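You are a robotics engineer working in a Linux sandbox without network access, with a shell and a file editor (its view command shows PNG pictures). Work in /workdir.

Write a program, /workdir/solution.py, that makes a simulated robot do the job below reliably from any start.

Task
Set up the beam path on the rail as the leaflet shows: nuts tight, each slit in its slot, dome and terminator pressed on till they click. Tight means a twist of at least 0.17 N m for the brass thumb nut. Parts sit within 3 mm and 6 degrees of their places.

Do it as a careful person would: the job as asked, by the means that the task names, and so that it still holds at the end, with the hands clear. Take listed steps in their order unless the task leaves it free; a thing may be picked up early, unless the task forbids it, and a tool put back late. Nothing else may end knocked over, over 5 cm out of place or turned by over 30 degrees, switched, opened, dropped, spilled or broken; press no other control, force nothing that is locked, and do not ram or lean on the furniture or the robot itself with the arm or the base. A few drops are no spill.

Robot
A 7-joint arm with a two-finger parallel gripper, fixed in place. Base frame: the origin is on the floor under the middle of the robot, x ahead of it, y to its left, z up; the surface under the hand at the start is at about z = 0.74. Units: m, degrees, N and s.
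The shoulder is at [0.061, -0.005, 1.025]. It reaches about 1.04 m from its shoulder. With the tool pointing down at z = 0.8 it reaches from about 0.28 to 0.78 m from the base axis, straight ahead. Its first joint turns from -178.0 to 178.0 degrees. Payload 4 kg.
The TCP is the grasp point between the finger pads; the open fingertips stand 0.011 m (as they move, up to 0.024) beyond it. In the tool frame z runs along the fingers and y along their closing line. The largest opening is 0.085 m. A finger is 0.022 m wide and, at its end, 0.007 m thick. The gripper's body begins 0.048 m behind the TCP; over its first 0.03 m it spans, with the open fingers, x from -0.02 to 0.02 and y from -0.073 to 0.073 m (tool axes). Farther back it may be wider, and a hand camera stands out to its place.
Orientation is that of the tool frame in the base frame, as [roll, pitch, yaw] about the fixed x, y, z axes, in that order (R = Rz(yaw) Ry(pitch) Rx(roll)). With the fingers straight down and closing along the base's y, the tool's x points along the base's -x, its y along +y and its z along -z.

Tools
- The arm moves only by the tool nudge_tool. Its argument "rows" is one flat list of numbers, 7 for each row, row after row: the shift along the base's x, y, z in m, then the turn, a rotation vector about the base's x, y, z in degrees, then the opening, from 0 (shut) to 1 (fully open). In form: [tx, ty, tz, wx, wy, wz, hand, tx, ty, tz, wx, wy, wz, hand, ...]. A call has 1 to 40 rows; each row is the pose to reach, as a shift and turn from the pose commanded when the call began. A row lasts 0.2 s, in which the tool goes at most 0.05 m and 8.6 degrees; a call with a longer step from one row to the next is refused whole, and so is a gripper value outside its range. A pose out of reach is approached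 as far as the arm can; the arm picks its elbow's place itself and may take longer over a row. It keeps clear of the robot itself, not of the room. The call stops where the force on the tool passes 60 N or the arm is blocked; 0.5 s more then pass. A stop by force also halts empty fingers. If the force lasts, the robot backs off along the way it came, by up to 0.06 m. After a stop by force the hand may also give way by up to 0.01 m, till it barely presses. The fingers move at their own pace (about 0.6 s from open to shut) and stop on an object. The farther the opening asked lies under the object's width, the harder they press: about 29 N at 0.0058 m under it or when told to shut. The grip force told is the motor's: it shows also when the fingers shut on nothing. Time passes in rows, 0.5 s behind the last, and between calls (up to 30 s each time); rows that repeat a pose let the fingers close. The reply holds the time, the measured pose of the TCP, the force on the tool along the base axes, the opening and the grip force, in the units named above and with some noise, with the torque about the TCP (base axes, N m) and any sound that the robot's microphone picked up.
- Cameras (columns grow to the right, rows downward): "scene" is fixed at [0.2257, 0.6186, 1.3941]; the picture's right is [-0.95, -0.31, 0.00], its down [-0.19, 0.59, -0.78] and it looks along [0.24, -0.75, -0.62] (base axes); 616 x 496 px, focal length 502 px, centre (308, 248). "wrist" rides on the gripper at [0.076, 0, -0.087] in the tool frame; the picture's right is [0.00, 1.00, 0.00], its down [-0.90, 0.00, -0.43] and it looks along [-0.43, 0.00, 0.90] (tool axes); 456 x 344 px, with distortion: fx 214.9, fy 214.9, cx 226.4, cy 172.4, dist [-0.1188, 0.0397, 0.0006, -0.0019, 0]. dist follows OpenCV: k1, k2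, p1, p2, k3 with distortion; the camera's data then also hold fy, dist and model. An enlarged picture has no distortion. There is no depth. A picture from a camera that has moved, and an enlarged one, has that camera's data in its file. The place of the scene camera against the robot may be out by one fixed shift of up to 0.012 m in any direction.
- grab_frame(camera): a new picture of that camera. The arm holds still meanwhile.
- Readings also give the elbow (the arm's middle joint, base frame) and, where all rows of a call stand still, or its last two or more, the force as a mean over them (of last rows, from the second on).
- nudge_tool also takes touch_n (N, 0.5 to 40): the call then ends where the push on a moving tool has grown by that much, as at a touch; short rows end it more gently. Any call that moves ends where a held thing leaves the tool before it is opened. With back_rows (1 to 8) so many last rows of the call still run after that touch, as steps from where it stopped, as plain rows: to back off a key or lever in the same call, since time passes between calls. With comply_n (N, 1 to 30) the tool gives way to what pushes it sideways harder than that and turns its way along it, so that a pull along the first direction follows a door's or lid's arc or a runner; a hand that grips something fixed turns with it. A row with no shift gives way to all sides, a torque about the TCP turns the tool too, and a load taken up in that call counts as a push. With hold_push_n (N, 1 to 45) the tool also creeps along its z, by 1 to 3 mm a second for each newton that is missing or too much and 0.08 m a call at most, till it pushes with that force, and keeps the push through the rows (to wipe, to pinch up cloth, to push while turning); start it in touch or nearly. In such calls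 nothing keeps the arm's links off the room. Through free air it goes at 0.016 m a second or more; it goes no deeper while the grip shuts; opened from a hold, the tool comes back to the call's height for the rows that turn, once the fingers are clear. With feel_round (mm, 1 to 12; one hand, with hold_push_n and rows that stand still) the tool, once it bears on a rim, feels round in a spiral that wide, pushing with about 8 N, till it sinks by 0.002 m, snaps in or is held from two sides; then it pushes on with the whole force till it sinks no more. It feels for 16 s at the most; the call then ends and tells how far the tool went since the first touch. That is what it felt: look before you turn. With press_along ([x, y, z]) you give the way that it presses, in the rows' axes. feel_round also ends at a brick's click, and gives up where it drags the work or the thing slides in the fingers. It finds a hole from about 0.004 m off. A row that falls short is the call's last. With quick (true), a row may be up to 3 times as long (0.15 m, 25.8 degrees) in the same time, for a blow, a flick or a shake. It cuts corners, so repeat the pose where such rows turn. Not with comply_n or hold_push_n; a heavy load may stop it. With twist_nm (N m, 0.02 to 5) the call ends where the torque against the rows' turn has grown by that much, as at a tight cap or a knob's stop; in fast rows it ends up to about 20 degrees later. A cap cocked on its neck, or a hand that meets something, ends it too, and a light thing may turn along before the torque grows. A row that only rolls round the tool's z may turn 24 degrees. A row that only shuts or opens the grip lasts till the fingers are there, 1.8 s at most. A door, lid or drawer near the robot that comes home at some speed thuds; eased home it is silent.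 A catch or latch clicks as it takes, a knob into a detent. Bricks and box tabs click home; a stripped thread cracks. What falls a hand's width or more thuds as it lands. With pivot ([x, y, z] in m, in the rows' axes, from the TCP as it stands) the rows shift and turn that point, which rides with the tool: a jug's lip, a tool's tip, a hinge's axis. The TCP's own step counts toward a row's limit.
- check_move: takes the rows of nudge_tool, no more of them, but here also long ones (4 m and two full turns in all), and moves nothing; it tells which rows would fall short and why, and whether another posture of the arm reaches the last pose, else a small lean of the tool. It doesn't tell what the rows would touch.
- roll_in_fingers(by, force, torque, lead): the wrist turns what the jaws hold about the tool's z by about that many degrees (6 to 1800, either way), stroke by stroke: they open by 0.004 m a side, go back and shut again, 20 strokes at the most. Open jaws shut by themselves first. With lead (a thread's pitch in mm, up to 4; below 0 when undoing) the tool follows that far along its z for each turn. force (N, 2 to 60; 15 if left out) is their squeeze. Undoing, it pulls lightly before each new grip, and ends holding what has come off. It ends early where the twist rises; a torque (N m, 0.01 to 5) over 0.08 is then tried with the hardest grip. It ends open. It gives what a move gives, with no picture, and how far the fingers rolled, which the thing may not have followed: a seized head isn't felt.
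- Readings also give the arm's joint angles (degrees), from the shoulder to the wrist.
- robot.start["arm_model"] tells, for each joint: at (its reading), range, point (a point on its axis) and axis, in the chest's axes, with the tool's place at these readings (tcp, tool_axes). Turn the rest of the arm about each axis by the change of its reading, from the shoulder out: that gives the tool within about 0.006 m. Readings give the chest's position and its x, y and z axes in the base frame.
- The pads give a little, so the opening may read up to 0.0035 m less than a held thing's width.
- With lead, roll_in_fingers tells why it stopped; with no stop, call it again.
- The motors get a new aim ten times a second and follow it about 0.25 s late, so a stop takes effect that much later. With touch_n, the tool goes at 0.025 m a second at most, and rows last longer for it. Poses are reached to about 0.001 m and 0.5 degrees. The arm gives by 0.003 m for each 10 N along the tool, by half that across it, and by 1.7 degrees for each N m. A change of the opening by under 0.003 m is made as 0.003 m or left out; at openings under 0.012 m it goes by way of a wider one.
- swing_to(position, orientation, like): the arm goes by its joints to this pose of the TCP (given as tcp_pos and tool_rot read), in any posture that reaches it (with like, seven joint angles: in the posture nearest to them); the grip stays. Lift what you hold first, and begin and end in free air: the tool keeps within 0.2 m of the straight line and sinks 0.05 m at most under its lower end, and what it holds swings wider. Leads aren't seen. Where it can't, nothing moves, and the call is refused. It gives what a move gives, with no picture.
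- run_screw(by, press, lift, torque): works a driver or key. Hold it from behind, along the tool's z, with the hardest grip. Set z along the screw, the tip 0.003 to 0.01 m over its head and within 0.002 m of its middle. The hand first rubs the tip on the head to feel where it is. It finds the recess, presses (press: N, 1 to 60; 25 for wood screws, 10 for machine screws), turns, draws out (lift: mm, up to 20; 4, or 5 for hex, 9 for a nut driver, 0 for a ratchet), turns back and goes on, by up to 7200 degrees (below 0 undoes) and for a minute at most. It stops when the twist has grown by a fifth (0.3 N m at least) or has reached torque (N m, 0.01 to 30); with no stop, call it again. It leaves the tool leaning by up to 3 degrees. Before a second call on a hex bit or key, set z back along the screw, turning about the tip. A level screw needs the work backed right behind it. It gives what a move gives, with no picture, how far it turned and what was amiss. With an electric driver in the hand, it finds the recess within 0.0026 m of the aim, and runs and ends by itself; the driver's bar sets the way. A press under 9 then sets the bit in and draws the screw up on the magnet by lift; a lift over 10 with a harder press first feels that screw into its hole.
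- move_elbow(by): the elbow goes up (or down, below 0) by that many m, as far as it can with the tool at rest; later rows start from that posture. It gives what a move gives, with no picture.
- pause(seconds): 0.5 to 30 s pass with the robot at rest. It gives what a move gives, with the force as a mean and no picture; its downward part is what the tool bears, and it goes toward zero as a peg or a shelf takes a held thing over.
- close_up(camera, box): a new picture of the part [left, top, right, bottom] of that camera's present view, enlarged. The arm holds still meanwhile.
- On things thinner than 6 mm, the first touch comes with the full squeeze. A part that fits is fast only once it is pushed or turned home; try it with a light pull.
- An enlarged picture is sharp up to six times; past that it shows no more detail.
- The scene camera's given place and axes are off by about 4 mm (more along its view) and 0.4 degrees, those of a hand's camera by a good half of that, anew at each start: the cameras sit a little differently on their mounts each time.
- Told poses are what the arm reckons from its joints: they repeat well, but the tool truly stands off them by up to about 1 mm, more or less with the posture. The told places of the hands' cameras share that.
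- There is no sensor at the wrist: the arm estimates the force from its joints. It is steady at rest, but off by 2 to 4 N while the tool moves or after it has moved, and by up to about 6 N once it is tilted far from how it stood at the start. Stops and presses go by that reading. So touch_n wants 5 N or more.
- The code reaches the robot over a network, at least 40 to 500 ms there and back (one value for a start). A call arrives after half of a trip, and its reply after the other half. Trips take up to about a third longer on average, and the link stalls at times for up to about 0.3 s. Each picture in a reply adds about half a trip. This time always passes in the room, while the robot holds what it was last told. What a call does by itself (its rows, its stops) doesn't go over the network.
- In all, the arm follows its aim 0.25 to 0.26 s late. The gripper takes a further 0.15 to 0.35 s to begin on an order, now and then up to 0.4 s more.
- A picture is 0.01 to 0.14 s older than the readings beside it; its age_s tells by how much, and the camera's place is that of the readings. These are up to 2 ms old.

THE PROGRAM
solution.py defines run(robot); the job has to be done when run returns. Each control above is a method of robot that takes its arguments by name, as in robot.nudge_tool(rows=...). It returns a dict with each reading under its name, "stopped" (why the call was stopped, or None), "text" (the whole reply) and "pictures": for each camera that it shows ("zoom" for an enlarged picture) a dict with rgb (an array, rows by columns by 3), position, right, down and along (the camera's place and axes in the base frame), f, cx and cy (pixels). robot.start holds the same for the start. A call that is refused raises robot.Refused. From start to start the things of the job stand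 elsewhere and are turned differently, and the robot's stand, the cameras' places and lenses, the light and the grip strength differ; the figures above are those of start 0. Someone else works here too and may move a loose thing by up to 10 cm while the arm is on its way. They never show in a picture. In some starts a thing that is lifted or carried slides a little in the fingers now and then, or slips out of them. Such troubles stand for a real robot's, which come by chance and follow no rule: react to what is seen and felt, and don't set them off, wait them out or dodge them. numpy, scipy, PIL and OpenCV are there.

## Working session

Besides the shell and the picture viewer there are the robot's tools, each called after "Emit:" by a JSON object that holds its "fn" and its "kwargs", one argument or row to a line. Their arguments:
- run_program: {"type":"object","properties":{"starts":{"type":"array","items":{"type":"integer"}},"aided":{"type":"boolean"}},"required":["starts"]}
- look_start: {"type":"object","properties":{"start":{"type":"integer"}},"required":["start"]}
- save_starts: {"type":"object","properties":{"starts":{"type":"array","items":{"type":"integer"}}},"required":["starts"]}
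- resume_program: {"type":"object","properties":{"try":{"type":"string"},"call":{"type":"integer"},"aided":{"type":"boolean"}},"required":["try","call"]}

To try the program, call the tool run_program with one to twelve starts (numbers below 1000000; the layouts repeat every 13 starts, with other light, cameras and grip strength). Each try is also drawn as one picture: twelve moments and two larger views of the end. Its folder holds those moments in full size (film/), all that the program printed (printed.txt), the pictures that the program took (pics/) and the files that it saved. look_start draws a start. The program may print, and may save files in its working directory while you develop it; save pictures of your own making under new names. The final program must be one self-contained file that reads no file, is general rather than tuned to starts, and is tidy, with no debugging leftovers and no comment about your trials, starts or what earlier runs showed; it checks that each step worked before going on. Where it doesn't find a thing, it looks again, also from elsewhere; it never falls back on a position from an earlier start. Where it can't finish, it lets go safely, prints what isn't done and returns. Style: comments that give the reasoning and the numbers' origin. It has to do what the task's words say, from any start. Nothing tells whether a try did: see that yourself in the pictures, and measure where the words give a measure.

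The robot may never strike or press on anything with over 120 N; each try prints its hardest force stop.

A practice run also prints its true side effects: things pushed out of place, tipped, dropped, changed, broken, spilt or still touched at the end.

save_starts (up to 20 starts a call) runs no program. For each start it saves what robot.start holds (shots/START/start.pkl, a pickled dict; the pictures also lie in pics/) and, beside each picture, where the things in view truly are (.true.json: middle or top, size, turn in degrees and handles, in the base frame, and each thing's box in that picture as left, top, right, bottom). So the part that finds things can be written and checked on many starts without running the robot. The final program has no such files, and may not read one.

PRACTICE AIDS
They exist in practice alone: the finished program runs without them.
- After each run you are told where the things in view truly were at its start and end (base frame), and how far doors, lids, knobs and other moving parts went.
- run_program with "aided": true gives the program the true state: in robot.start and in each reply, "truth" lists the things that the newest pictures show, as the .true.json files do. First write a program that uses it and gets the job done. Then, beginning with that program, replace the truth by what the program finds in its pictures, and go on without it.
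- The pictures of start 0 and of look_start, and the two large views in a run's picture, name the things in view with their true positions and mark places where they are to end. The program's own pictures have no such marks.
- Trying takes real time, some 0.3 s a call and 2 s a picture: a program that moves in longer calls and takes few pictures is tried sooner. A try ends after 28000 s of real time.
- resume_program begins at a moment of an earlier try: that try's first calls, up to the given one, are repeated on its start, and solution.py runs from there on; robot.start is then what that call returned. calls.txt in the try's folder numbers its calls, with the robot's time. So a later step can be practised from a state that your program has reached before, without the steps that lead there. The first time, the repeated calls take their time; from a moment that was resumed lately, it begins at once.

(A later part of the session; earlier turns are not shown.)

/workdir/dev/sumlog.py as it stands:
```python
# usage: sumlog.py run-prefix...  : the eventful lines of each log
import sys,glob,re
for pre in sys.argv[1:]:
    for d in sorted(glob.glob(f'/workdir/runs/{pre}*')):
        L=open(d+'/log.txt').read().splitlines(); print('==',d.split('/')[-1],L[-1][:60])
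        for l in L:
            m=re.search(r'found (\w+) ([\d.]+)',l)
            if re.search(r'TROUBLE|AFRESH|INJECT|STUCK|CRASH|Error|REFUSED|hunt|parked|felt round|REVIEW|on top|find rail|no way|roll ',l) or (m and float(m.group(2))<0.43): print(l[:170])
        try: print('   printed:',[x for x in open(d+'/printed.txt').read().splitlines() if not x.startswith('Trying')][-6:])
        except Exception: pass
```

Emit:
{"fn": "run_program", "kwargs": {
  "starts": [8,9,10,11]
}}

```text
start 8: the program ran to its end; ended at 1203 s after 370 calls; force stops 0; side effects: none; picture: runs/023_start8/film.png
truly, at the start (base frame, m): alignment rail middle [0.677, -0.108, 0.788], turned -89.0 degrees; silver slit holder middle [0.524, 0.276, 0.772], turned -90.0 degrees; sample stage middle [0.533, 0.173, 0.762], turned -90.0 degrees; teal slit holder middle [0.674, 0.275, 0.772], turned -90.0 degrees; strip detector middle [0.674, 0.171, 0.783], turned -90.0 degrees; brass scatter screen middle [0.617, 0.224, 0.774], turned -90.0 degrees; orange foil cassette middle [0.579, -0.337, 0.755], turned 156.0 degrees; red divergence slit middle [0.638, -0.372, 0.771], turned 87.0 degrees; yellow beam mask middle [0.496, -0.527, 0.771], turned -100.0 degrees; blue guard slit middle [0.743, -0.442, 0.763], turned 71.0 degrees; green receiving slit middle [0.591, -0.601, 0.744], turned -90.0 degrees; white beta filter middle [0.709, -0.45, 0.763], turned 179.0 degrees; purple attenuator middle [0.672, -0.498, 0.763], turned 167.0 degrees; orange foil cassette middle [0.577, -0.45, 0.774], turned -90.0 degrees; pink powder mount middle [0.52, -0.415, 0.755], turned -90.0 degrees; brass thumb nut middle [0.454, -0.378, 0.755], turned 90.0 degrees
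truly, at the end (base frame, m): alignment rail middle [0.677, -0.108, 0.788], turned -89.0 degrees; silver slit holder middle [0.679, -0.005, 0.784], turned -89.0 degrees; sample stage middle [0.689, -0.102, 0.774], turned -89.0 degrees; teal slit holder middle [0.681, -0.199, 0.784], turned -89.0 degrees; strip detector middle [0.878, -0.25, 0.775], turned -97.0 degrees; brass scatter screen middle [0.617, 0.224, 0.774], turned -90.0 degrees; orange foil cassette middle [0.579, -0.337, 0.755], turned 156.0 degrees; red divergence slit middle [0.638, -0.372, 0.771], turned 87.0 degrees; yellow beam mask middle [0.496, -0.527, 0.771], turned -100.0 degrees; blue guard slit middle [0.743, -0.442, 0.763], turned 71.0 degrees; green receiving slit middle [0.591, -0.601, 0.744], turned -90.0 degrees; white beta filter middle [0.709, -0.45, 0.763], turned 179.0 degrees; purple attenuator middle [0.672, -0.498, 0.763], turned 167.0 degrees; orange foil cassette middle [0.577, -0.45, 0.774], turned -90.0 degrees; brass thumb nut middle [0.451, -0.547, 0.755], turned 159.0 degrees; brass thumb nut middle [0.449, -0.472, 0.755], turned 17.0 degrees
STUCK the detector part is nowhere to be seen
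Stopped: the detector part is nowhere to be seen.

start 9: the program ran to its end; ended at 3128 s after 976 calls; force stops 0; side effects: none; picture: runs/023_start9/film.png
truly, at the start (base frame, m): alignment rail middle [0.54, -0.17, 0.788], turned -90.0 degrees; silver slit holder middle [0.45, 0.221, 0.772], turned -93.0 degrees; sample stage middle [0.453, 0.118, 0.762], turned -93.0 degrees; teal slit holder middle [0.599, 0.213, 0.772], turned -93.0 degrees; strip detector middle [0.594, 0.109, 0.783], turned -93.0 degrees; brass scatter screen middle [0.539, 0.164, 0.774], turned -93.0 degrees; orange foil cassette middle [0.591, -0.524, 0.763], turned -5.0 degrees; red divergence slit middle [0.555, -0.475, 0.77], turned 0.0 degrees; yellow beam mask middle [0.533, -0.58, 0.774], turned -90.0 degrees; blue guard slit middle [0.521, -0.405, 0.766], turned -180.0 degrees; green receiving slit middle [0.367, -0.488, 0.771], turned -8.0 degrees; white beta filter middle [0.623, -0.482, 0.763], turned -99.0 degrees; purple attenuator middle [0.566, -0.414, 0.763], turned 83.0 degrees; orange foil cassette middle [0.477, -0.5, 0.774], turned -90.0 degrees; pink powder mount middle [0.359, -0.271, 0.747], turned 127.0 degrees; brass thumb nut middle [0.332, -0.468, 0.749], turned -137.0 degrees
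truly, at the end (base frame, m): alignment rail middle [0.54, -0.17, 0.788], turned -90.0 degrees; silver slit holder middle [0.352, -0.105, 0.764], turned -91.0 degrees; sample stage middle [0.552, -0.164, 0.774], turned -90.0 degrees; teal slit holder middle [0.543, -0.261, 0.784], turned -90.0 degrees; strip detector middle [0.748, -0.425, 0.764], turned -160.0 degrees; brass scatter screen middle [0.54, 0.166, 0.775], turned -97.0 degrees; orange foil cassette middle [0.591, -0.524, 0.763], turned -5.0 degrees; red divergence slit middle [0.56, -0.475, 0.76], turned 0.0 degrees; yellow beam mask middle [0.533, -0.58, 0.774], turned -90.0 degrees; blue guard slit middle [0.521, -0.405, 0.766], turned -180.0 degrees; green receiving slit middle [0.367, -0.488, 0.771], turned -8.0 degrees; white beta filter middle [0.623, -0.482, 0.763], turned -99.0 degrees; purple attenuator middle [0.566, -0.414, 0.763], turned 83.0 degrees; orange foil cassette middle [0.477, -0.5, 0.774], turned -90.0 degrees; pink powder mount middle [0.359, -0.271, 0.747], turned 127.0 degrees; brass thumb nut middle [0.331, -0.468, 0.749], turned -137.0 degrees
STUCK the detector part on the rail could not be mounted
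Stopped: the detector part on the rail could not be mounted.

start 10: the program ran to its end; ended at 1979 s after 892 calls; force stops 0; side effects: none; picture: runs/023_start10/film.png
truly, at the start (base frame, m): alignment rail middle [0.504, -0.112, 0.788], turned -92.0 degrees; silver slit holder middle [0.394, 0.271, 0.772], turned -93.0 degrees; sample stage middle [0.398, 0.168, 0.762], turned -93.0 degrees; teal slit holder middle [0.544, 0.264, 0.772], turned -93.0 degrees; strip detector middle [0.539, 0.16, 0.783], turned -93.0 degrees; brass scatter screen middle [0.484, 0.215, 0.774], turned -93.0 degrees; orange foil cassette middle [0.501, -0.348, 0.763], turned 88.0 degrees; red divergence slit middle [0.536, -0.403, 0.763], turned -84.0 degrees; yellow beam mask middle [0.451, -0.567, 0.771], turned -11.0 degrees; blue guard slit middle [0.577, -0.492, 0.763], turned -68.0 degrees; green receiving slit middle [0.329, -0.328, 0.744], turned 114.0 degrees; white beta filter middle [0.525, -0.488, 0.763], turned 24.0 degrees; purple attenuator middle [0.58, -0.418, 0.763], turned -171.0 degrees; orange foil cassette middle [0.427, -0.45, 0.774], turned -90.0 degrees; pink powder mount middle [0.382, -0.398, 0.755], turned -1.0 degrees; brass thumb nut middle [0.277, -0.487, 0.747], turned 69.0 degrees
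truly, at the end (base frame, m): alignment rail middle [0.504, -0.112, 0.788], turned -92.0 degrees; silver slit holder middle [0.511, -0.01, 0.784], turned -92.0 degrees; sample stage middle [0.516, -0.107, 0.774], turned -92.0 degrees; teal slit holder middle [0.503, -0.203, 0.784], turned -92.0 degrees; strip detector middle [0.499, -0.296, 0.795], turned -92.0 degrees; brass scatter screen middle [0.541, -0.108, 0.794], turned -92.0 degrees; orange foil cassette middle [0.516, -0.238, 0.803], turned 88.0 degrees; red divergence slit middle [0.526, -0.002, 0.803], turned 88.0 degrees; yellow beam mask middle [0.526, -0.025, 0.803], turned 88.0 degrees; blue guard slit middle [0.524, -0.049, 0.803], turned -92.0 degrees; green receiving slit middle [0.52, -0.166, 0.803], turned -92.0 degrees; white beta filter middle [0.519, -0.189, 0.803], turned 88.0 degrees; purple attenuator middle [0.517, -0.213, 0.803], turned -92.0 degrees; orange foil cassette middle [0.527, 0.023, 0.803], turned -92.0 degrees; pink powder mount middle [0.522, -0.107, 0.791], turned 51.0 degrees; brass thumb nut middle [0.468, -0.008, 0.781], turned 107.0 degrees
The beam path is set up.

start 11: the program ran to its end; ended at 3648 s after 1578 calls; force stops 0; side effects: none; picture: runs/023_start11/film.png
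truly, at the start (base frame, m): alignment rail middle [0.521, -0.165, 0.788], turned -95.0 degrees; silver slit holder middle [0.399, 0.229, 0.772], turned -90.0 degrees; sample stage middle [0.408, 0.126, 0.762], turned -90.0 degrees; teal slit holder middle [0.549, 0.229, 0.772], turned -90.0 degrees; strip detector middle [0.549, 0.125, 0.783], turned -90.0 degrees; brass scatter screen middle [0.492, 0.177, 0.774], turned -90.0 degrees; orange foil cassette middle [0.557, -0.46, 0.763], turned 146.0 degrees; red divergence slit middle [0.483, -0.54, 0.774], turned -90.0 degrees; yellow beam mask middle [0.455, -0.604, 0.77], turned -152.0 degrees; blue guard slit middle [0.483, -0.46, 0.774], turned -90.0 degrees; green receiving slit middle [0.387, -0.615, 0.771], turned 27.0 degrees; white beta filter middle [0.558, -0.529, 0.763], turned 146.0 degrees; purple attenuator middle [0.428, -0.435, 0.771], turned -88.0 degrees; orange foil cassette middle [0.52, -0.526, 0.763], turned 176.0 degrees; pink powder mount middle [0.391, -0.356, 0.747], turned -95.0 degrees; brass thumb nut middle [0.302, -0.411, 0.749], turned 0.0 degrees
truly, at the end (base frame, m): alignment rail middle [0.521, -0.165, 0.788], turned -95.0 degrees; silver slit holder middle [0.533, -0.063, 0.784], turned -95.0 degrees; sample stage middle [0.534, -0.161, 0.774], turned -95.0 degrees; teal slit holder middle [0.516, -0.256, 0.784], turned -95.0 degrees; strip detector middle [0.508, -0.349, 0.795], turned -95.0 degrees; brass scatter screen middle [0.357, -0.036, 0.744], turned 56.0 degrees; orange foil cassette middle [0.551, -0.031, 0.803], turned -95.0 degrees; red divergence slit middle [0.549, -0.056, 0.803], turned -95.0 degrees; yellow beam mask middle [0.547, -0.079, 0.803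], turned -95.0 degrees; blue guard slit middle [0.544, -0.102, 0.803], turned 85.0 degrees; purple attenuator middle [0.53, -0.266, 0.803], turned -95.0 degrees; orange foil cassette middle [0.528, -0.291, 0.803], turned 85.0 degrees; pink powder mount middle [0.54, -0.161, 0.791], turned -67.0 degrees; brass thumb nut middle [0.465, -0.341, 0.781], turned 18.0 degrees; brass thumb nut middle [0.49, -0.06, 0.781], turned 75.0 degrees; brass thumb nut middle [0.482, -0.156, 0.781], turned -128.0 degrees
STUCK the white part is nowhere to be seen
STUCK the screen part on the stage could not be mounted
```

```bash
cd /workdir && python3 dev/sumlog.py 023_start8 023_start9 | cut -c1-200
```

```text
== 023_start8 [370 1883s] END 645 MB 639 s cpu
[87 319s] INJECT stage [0.602 0.059 0.859]
[89 326s] TROUBLE the stage part slipped out of the fingers
[89 326s] hunt stage [0.625 0.008 0.874]
[150 497s] INJECT detector [ 0.697 -0.238  0.862]
[152 510s] TROUBLE the detector part slipped out of the fingers
[152 510s] hunt detector [ 0.682 -0.273  0.895]
[168 547s] hunt detector [ 0.516 -0.204  0.74 ]
[183 618s] found detector 0.38 [ 0.62  -0.375  0.816] tilt 96
[189 703s] found detector 0.313 [ 0.628 -0.422  0.769] tilt 90
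[189 703s] hunt detector [ 0.768 -0.114  0.74 ]
[204 765s] hunt detector [ 0.682 -0.273  0.895]
[213 834s] found detector 0.38 [ 0.589 -0.226  0.772] tilt 129
[219 913s] hunt detector [ 0.551 -0.471  0.752]
[236 1008s] found detector 0.289 [ 0.457 -0.442  0.784] tilt 177
[242 1083s] found detector 0.301 [ 0.458 -0.456  0.782] tilt 176
[242 1083s] hunt detector [ 0.57  -0.024  0.74 ]
[258 1171s] found detector 0.279 [0.614 0.142 0.764] tilt 90
[264 1238s] hunt detector [ 0.534 -0.654  0.74 ]
[279 1320s] found detector 0.298 [ 0.582 -0.589  0.776] tilt 84
[285 1394s] found detector 0.246 [ 0.574 -0.597  0.777] tilt 70
[285 1394s] hunt detector [0.426 0.084 0.74 ]
[301 1474s] hunt detector [0.595 0.235 0.752]
[318 1539s] found detector 0.267 [0.627 0.024 0.808] tilt 111
[324 1600s] found detector 0.229 [ 0.698 -0.017  0.801] tilt 103
[324 1600s] hunt detector [0.426 0.3   0.74 ]
[340 1679s] found detector 0.335 [0.431 0.272 0.777] tilt 168
[340 1679s] found screen 0.228 [0.255 0.218 0.76 ] tilt 46
[346 1743s] found detector 0.291 [0.439 0.248 0.776] tilt 171
[352 1786s] hunt detector [ 0.682 -0.273  0.895]
[368 1858s] STUCK the detector part is nowhere to be seen
   printed: ['STUCK the detector part is nowhere to be seen', 'Stopped: the detector part is nowhere to be seen.']
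== 023_start9 [976 4618s] END 713 MB 1744 s cpu
[59 199s] found powder 0.38 [ 0.359 -0.271  0.747] tilt 3
[92 328s] INJECT stage [0.482 0.053 0.883]
[94 337s] TROUBLE the stage part slipped out of the fingers
[94 337s] hunt stage [0.492 0.003 0.892]
[120 442s]   parked at [-0.  -0.2 -0.3] [-1.7 -0.9  3.2]
[133 500s] TROUBLE the stage part slipped out of the fingers
[133 500s] hunt stage [ 0.379 -0.136  0.779]
[196 672s] INJECT detector [ 0.564 -0.3    0.863]
[198 687s] TROUBLE the detector part slipped out of the fingers
[198 687s] hunt detector [ 0.546 -0.334  0.896]
[214 738s] found detector 0.38 [ 0.708 -0.208  0.813] tilt 148
[222 804s] hunt detector [ 0.372 -0.384  0.74 ]
[239 888s] found detector 0.293 [ 0.353 -0.54   0.77 ] tilt 134
[247 966s] found detector 0.305 [ 0.354 -0.529  0.774] tilt 172
[247 966s] hunt detector [ 0.66  -0.474  0.74 ]
[262 1034s] hunt detector [ 0.546 -0.334  0.896]
[269 1098s] found detector 0.338 [ 0.439 -0.362  0.764] tilt 88
[275 1178s] found detector 0.244 [ 0.455 -0.419  0.796] tilt 174
[275 1178s] hunt detector [ 0.714 -0.258  0.74 ]
[290 1248s] hunt detector [ 0.408 -0.204  0.74 ]
[305 1329s] found detector 0.38 [ 0.467 -0.386  0.825] tilt 148
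[311 1412s] found detector 0.259 [ 0.474 -0.472  0.765] tilt 92
[311 1412s] hunt detector [ 0.624 -0.096  0.74 ]
[327 1474s] hunt detector [ 0.534 -0.654  0.74 ]
[343 1523s] hunt detector [ 0.318 -0.564  0.74 ]
[359 1588s] hunt detector [ 0.426 -0.024  0.74 ]
[374 1661s] found detector 0.38 [ 0.543 -0.167  0.794] tilt 0
[381 1726s] found detector 0.314 [ 0.543 -0.167  0.795] tilt 1
[381 1726s] hunt detector [ 0.804 -0.042  0.74 ]
[397 1794s] hunt detector [ 0.372 -0.744  0.74 ]
[412 1858s] found detector 0.34 [ 0.549 -0.643  0.798] tilt 44
[418 1921s] hunt detector [0.518 0.178 0.752]
[434 1992s] found detector 0.296 [0.358 0.173 0.788] tilt 54
[440 2046s] found detector 0.257 [0.34  0.184 0.774] tilt 89
[440 2046s] hunt detector [0.336 0.138 0.74 ]
[455 2101s] found detector 0.294 [0.481 0.301 0.769] tilt 83
[462 2154s] hunt detector [ 0.546 -0.334  0.896]
[477 2224s] found detector 0.375 [ 0.56  -0.124  0.795] tilt 1
[483 2290s] found detector 0.307 [ 0.573 -0.051  0.785] tilt 88
[494 2373s]   parked at [-0.  -0.1 23. ] [-2.6 -2.  -2.1]
[503 2426s] found detector 0.413 [ 0.347 -0.149  0.767] tilt 95
[506 2454s] TROUBLE the detector part is not as it was
[506 2454s] hunt detector [ 0.347 -0.149  0.767]
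[528 2556s] TROUBLE the detector part is not as it was
[528 2557s] hunt detector [ 0.367 -0.092  0.765]
[545 2617s] found detector 0.271 [ 0.39  -0.111  0.768] tilt 99
[551 2681s] found detector 0.428 [ 0.367 -0.092  0.766] tilt 93
[555 2709s] TROUBLE the detector part is not as it was
[555 2709s] hunt detector [ 0.367 -0.092  0.766]
[572 2766s] found detector 0.401 [ 0.366 -0.093  0.765] tilt 90
[578 2833s] found detector 0.407 [ 0.367 -0.092  0.766] tilt 92
[591 2887s] TROUBLE the arm fell short of its aim
[594 2923s]   parked at [-0.1  0.2 25.3] [-0.8 -2.1 -2.9]
[603 2971s] found detector 0.368 [ 0.392 -0.149  0.774] tilt 3
[617 3029s] TROUBLE the rail is not where it was
[619 3059s]   parked at [ 0.4 -0.5 -0.3] [-3.7 -0.9  0.5]
[662 3099s] find rail 0.471 [-0.3 -0.4 -0. ]
[664 3111s] TROUBLE the detector part is not as it was
[664 3111s] hunt detector [ 0.365 -0.36   0.775]
[680 3163s] found detector 0.33 [ 0.392 -0.34   0.766] tilt 93
[687 3229s] found detector 0.358 [ 0.376 -0.364  0.765] tilt 90
[687 3229s] hunt detector [ 0.451 -0.52   0.752]
[703 3301s] found detector 0.302 [ 0.36  -0.5    0.775] tilt 178
[710 3373s] found detector 0.28 [ 0.349 -0.532  0.773] tilt 174
[710 3373s] hunt detector [ 0.426 -0.186  0.74 ]
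[725 3446s] found detector 0.343 [ 0.365 -0.325  0.764] tilt 91
[732 3511s] found detector 0.365 [ 0.367 -0.36   0.775] tilt 3
[739 3541s] TROUBLE the fingers did not close properly on the detector part
[739 3541s] hunt detector [ 0.367 -0.361  0.775]
[758 3619s] TROUBLE the detector part is not as it was
[758 3619s] hunt detector [ 0.378 -0.368  0.765]
[776 3698s] TROUBLE the detector part is not as it was
[776 3698s] hunt detector [ 0.382 -0.371  0.765]
[794 3766s] TROUBLE the detector part is not as it was
[794 3766s] hunt detector [ 0.381 -0.37   0.765]
[813 3839s] TROUBLE the detector part is not as it was
[813 3839s] hunt detector [ 0.381 -0.37   0.765]
[829 3878s] found detector 0.233 [ 0.388 -0.352  0.766] tilt 89
[837 3958s] TROUBLE the detector part is not as it was
[837 3958s] hunt detector [ 0.382 -0.371  0.765]
[856 4021s] TROUBLE the detector part is not as it was
[856 4021s] hunt detector [ 0.381 -0.37   0.765]
[874 4092s] TROUBLE the detector part is not as it was
[874 4092s] hunt detector [ 0.381 -0.37   0.765]
[890 4141s] hunt detector [ 0.39  -0.186  0.74 ]
[905 4207s] found detector 0.38 [ 0.366 -0.408  0.793] tilt 150
[920 4347s]   parked at [-0.2  0.6 -0.5] [-1.8 -0.7 -2.4]
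[929 4395s] found detector 0.397 [ 0.352 -0.107  0.774] tilt 0
[932 4423s] TROUBLE the detector part is not as it was
[932 4423s] hunt detector [ 0.352 -0.107  0.774]
[951 4502s] TROUBLE the detector part is not as it was
[951 4502s] hunt detector [ 0.351 -0.127  0.764]
[966 4540s] found detector 0.315 [ 0.373 -0.103  0.765] tilt 93
[972 4597s] found detector 0.392 [ 0.352 -0.106  0.774] tilt 2
[974 4615s] TROUBLE the detector part is not as it was
[974 4615s] STUCK the detector part on the rail could not be mounted
   printed: ['STUCK the detector part on the rail could not be mounted', 'Stopped: the detector part on the rail could not be mounted.']
```

```bash
cd /workdir && python3 dev/sumlog.py 023_start10 023_start11 | cut -c1-200
```

```text
== 023_start10 [892 3165s] END 1064 MB 487 s cpu
[59 213s] found nut 0.392 [ 0.321 -0.495  0.756] tilt 2
[67 265s] found nut 0.403 [ 0.321 -0.495  0.755] tilt 1
[95 363s] INJECT stage [ 0.481 -0.011  0.86 ]
[97 372s] TROUBLE the stage part slipped out of the fingers
[97 372s] hunt stage [ 0.495 -0.059  0.874]
[139 494s] INJECT teal [0.56  0.263 0.889]
[141 501s] TROUBLE the teal part slipped out of the fingers
[141 501s] hunt teal [0.544 0.254 0.912]
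[157 523s] found teal 0.38 [0.531 0.266 0.772] tilt 0
[189 619s] INJECT detector [ 0.518 -0.257  0.862]
[191 633s] TROUBLE the detector part slipped out of the fingers
[191 633s] hunt detector [ 0.5   -0.286  0.895]
[207 694s] found detector 0.348 [ 0.309 -0.411  0.798] tilt 80
[213 771s] found detector 0.358 [ 0.282 -0.434  0.777] tilt 148
[213 771s] hunt detector [ 0.66  -0.204  0.74 ]
[229 843s] hunt detector [ 0.318 -0.276  0.74 ]
[244 926s] found detector 0.338 [ 0.405 -0.385  0.775] tilt 1
[250 1009s] found detector 0.374 [ 0.537 -0.414  0.776] tilt 146
[259 1092s]   parked at [ 0.1 -0.2 -0.1] [-0.4  1.1  3.6]
[272 1125s] TROUBLE the detector part is not as it was
[272 1125s] hunt detector [ 0.537 -0.414  0.776]
[337 1303s] INJECT nut [ 0.387 -0.467  0.828]
[339 1310s] TROUBLE the nut part slipped out of the fingers
[339 1310s] hunt nut [ 0.395 -0.426  0.839]
[386 1450s]   parked at [-0.1  0.4 -0.4] [1.1 0.2 1.8]
[418 1541s]   parked at [ 0.4 -0.2 -0.4] [ 0.1 -0.1  1. ]
[430 1576s]   parked at [-0.1  0.3 -0.2] [ 0.4 -0.1  1.1]
[518 1859s] INJECT blue [ 0.537 -0.42   0.889]
[520 1871s] TROUBLE the blue part slipped out of the fingers
[520 1871s] hunt blue [ 0.535 -0.378  0.908]
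[566 2007s] INJECT green [ 0.36  -0.227  0.827]
[568 2026s] TROUBLE the green part slipped out of the fingers
[568 2026s] hunt green [ 0.34  -0.238  0.828]
[592 2075s] TROUBLE the fingers did not close properly on the green part
[592 2075s] hunt green [ 0.354 -0.225  0.744]
[619 2157s]   parked at [-0.1 -0.3 -0.4] [-1.   0.2  6.4]
[649 2252s] INJECT white [ 0.521 -0.326  0.843]
[651 2263s] TROUBLE the white part slipped out of the fingers
[651 2263s] hunt white [ 0.52  -0.274  0.872]
[706 2442s]   parked at [ 0.2 -0.5  0.1] [0.7 0.5 1.3]
[742 2619s]   parked at [ 0.2  0.2 -0.2] [-1.6  1.4  1. ]
[793 2772s] INJECT dome [ 0.437 -0.23   0.842]
[795 2782s] TROUBLE the dome part slipped out of the fingers
[795 2782s] hunt dome [ 0.454 -0.175  0.858]
[822 2888s]   parked at [-0.  -0.2 -0.2] [ 1.1 -0.1  0. ]
[885 3143s]   felt round 
   printed: ['The beam path is set up.']
== 023_start11 [1578 5123s] END 856 MB 1121 s cpu
[87 291s] INJECT stage [0.466 0.009 0.859]
[89 299s] TROUBLE the stage part slipped out of the fingers
[89 299s] hunt stage [ 0.482 -0.044  0.874]
[150 453s] INJECT detector [ 0.527 -0.294  0.863]
[151 456s] TROUBLE the detector part slipped out of the fingers
[151 456s] hunt detector [0.547 0.125 0.914]
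[167 507s] found detector 0.414 [0.545 0.18  0.77 ] tilt 90
[173 574s] found detector 0.378 [0.545 0.18  0.769] tilt 90
[183 650s]   parked at [ 0.3 -0.1 -1. ] [ 1.1 -0.3 -1.1]
[232 773s] INJECT nut [ 0.328 -0.526  0.827]
[234 779s] TROUBLE the nut part slipped out of the fingers
[234 779s] hunt nut [ 0.337 -0.502  0.836]
[250 813s] found nut 0.353 [ 0.325 -0.533  0.755] tilt 4
[380 1222s] INJECT blue [ 0.511 -0.296  0.861]
[382 1232s] TROUBLE the blue part slipped out of the fingers
[382 1232s] hunt blue [ 0.52  -0.24   0.883]
[405 1292s] TROUBLE the fingers met something on their way to the blue part
[405 1292s] hunt blue [ 0.467 -0.303  0.763]
[430 1364s] TROUBLE the fingers did not close properly on the blue part
[430 1364s] hunt blue [ 0.467 -0.303  0.763]
[455 1442s] TROUBLE the fingers did not close properly on the blue part
[455 1442s] hunt blue [ 0.47  -0.303  0.763]
[479 1506s] TROUBLE the fingers did not close properly on the blue part
[479 1506s] hunt blue [ 0.472 -0.303  0.763]
[504 1582s]   parked at [-0.  -0.5  0.1] [-0.5 -1.   2.1]
[535 1674s] INJECT green [ 0.524 -0.246  0.857]
[537 1684s] TROUBLE the green part slipped out of the fingers
[537 1684s] hunt green [ 0.532 -0.227  0.882]
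[554 1726s] found green 0.308 [ 0.514 -0.228  0.811] tilt 86
[591 1862s] INJECT white [ 0.542 -0.359  0.845]
[593 1873s] TROUBLE the white part slipped out of the fingers
[593 1873s] hunt white [ 0.537 -0.31   0.874]
[619 1962s]   parked at [ 0.3  0.2 -0. ] [-3.  -0.2  5.4]
[638 2067s]   felt round 
[649 2109s] hunt white [ 0.532 -0.243  0.803]
[665 2157s] found white 0.23 [ 0.713 -0.217  0.767] tilt 13
[673 2200s] hunt white [ 0.39  -0.132  0.74 ]
[688 2249s] hunt white [ 0.696 -0.168  0.74 ]
[704 2306s] found white 0.252 [ 0.731 -0.289  0.76 ] tilt 103
[704 2306s] hunt white [ 0.532 -0.243  0.803]
[711 2354s] hunt white [ 0.57 -0.42  0.74]
[728 2411s] found white 0.271 [ 0.73  -0.288  0.781] tilt 125
[734 2450s] hunt white [ 0.354 -0.312  0.74 ]
[749 2498s] hunt white [0.624 0.012 0.74 ]
[765 2546s] found white 0.38 [0.658 0.186 0.76 ] tilt 94
[765 2546s] hunt white [ 0.4   -0.52   0.752]
[781 2596s] hunt white [0.444 0.048 0.74 ]
[796 2648s] found white 0.33 [0.588 0.022 0.791] tilt 3
[803 2692s] hunt white [ 0.804 -0.024  0.74 ]
[818 2736s] hunt white [ 0.462 -0.69   0.74 ]
[833 2782s] hunt white [0.282 0.138 0.74 ]
[849 2831s] hunt white [ 0.282 -0.672  0.74 ]
[865 2878s] hunt white [ 0.532 -0.243  0.803]
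[881 2929s] found white 0.357 [ 0.713 -0.213  0.806] tilt 85
[887 2967s] STUCK the white part is nowhere to be seen
[887 2967s] hunt white [ 0.532 -0.243  0.803]
[902 3005s] hunt white [ 0.39  -0.132  0.74 ]
[918 3050s] hunt white [ 0.696 -0.168  0.74 ]
[933 3100s] found white 0.252 [ 0.747 -0.332  0.746] tilt 79
[933 3100s] hunt white [ 0.532 -0.243  0.803]
[950 3188s] TROUBLE the rail is not where it was
[952 3212s]   parked at [ 0.1  0.7 -1.8] [-1.6 -1.7  0.8]
[995 3256s] find rail 0.443 [0.6 0.1 0. ]
[1009 3311s] TROUBLE the rail is not where it was
[1011 3337s]   parked at [ 0.2  0.5 -0.9] [-2.  -0.3  4.4]
[1061 3396s] find rail 0.434 [ 0.6 -0.2  0. ]
[1071 3473s]   parked at [ 0.2  0.4 -1. ] [-1.3 -0.8  3.4]
[1092 3542s]   felt round  ; stopped in row 3: it sank and bears again, or is held from two sides; the commanded pose is now the measured one
[1100 3609s]   felt round 
[1102 3617s] TROUBLE the purple part does not go in
[1104 3642s]   parked at [ 0.3 -0.6 -1.3] [-2.9 -1.5  4. ]
[1193 3854s] INJECT screen [0.555 0.005 0.875]
[1195 3860s] TROUBLE the screen part slipped out of the fingers
[1195 3860s] hunt screen [ 0.537 -0.049  0.895]
[1211 3898s] found white 0.313 [ 0.695 -0.082  0.789] tilt 44
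[1217 3939s] hunt white [ 0.532 -0.243  0.803]
[1233 3984s] found white 0.401 [ 0.532 -0.242  0.802] tilt 1
[1240 4021s] found white 0.314 [ 0.532 -0.243  0.802] tilt 1
[1240 4021s] hunt white [ 0.39  -0.132  0.74 ]
[1255 4061s] found white 0.262 [ 0.532 -0.242  0.802] tilt 1
[1263 4102s] hunt white [ 0.696 -0.168  0.74 ]
[1278 4144s] found white 0.281 [ 0.806 -0.009  0.761] tilt 62
[1284 4179s] hunt white [ 0.532 -0.243  0.803]
[1291 4224s] found white 0.385 [ 0.532 -0.243  0.802] tilt 1
[1298 4275s] found white 0.328 [ 0.532 -0.243  0.802] tilt 0
[1309 4336s]   parked at [ 0.4 -0.5 -1.3] [-1.1  0.4  4.4]
[1321 4374s]   parked at [ 0.1 -0.1 -1. ] [-2.9  0.   1.7]
[1333 4411s]   parked at [-0.2 -0.1 -1. ] [-2.4 -0.5  2.9]
[1345 4455s]   parked at [ 0.1 -0.3 -1.3] [-2.3 -1.4  3. ]
[1355 4476s] TROUBLE the screen part slipped out of the fingers
[1355 4476s] hunt screen [ 0.368 -0.006  0.756]
[1382 4588s]   parked at [ 0.5  0.2 -1.4] [-1.7 -0.8  3.6]
[1394 4619s]   parked at [-0.1 -0.1 -1.3] [-2.4 -0.7  3.9]
[1406 4650s]   parked at [ 0.2 -0.5 -1.2] [-2.2  0.   4.2]
[1418 4682s]   parked at [ 0.1 -0.2 -1.1] [-2.6 -0.4  1.4]
[1430 4713s]   parked at [ 0.3 -0.6 -1.3] [-1.5 -0.1  2.7]
[1442 4745s]   parked at [-0.  -0.3 -1.4] [-3.2 -0.4  2.9]
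[1454 4775s]   parked at [-0.4 -0.6 -1.3] [-2.4 -0.1  3.6]
[1466 4807s]   parked at [ 0.1 -0.1 -1.3] [-1.9 -0.6  0.8]
[1478 4839s]   parked at [-0.2  0.2 -0.6] [-1.9 -0.5  3.3]
[1490 4869s]   parked at [ 0.1 -0.5 -1.4] [-2.4 -0.3  2.9]
[1502 4906s]   parked at [-0.1  0.6 -1.2] [-3.5 -1.2  1. ]
[1514 4945s]   parked at [ 0.6  0.5 -1.4] [-2.3 -0.9  0.7]
[1526 4979s]   parked at [ 0.  -0.1 -1.1] [-1.9 -0.1  3.2]
[1538 5014s]   parked at [ 0.4 -0.  -0.7] [-1.7 -1.1  1.1]
[1541 5016s] STUCK the screen part on the stage could not be mounted
[1551 5056s]   parked at [ 0.1 -0.2 -1.6] [-1.8 -2.1  2.3]
   printed: ['STUCK the white part is nowhere to be seen', 'STUCK the screen part on the stage could not be mounted']
```

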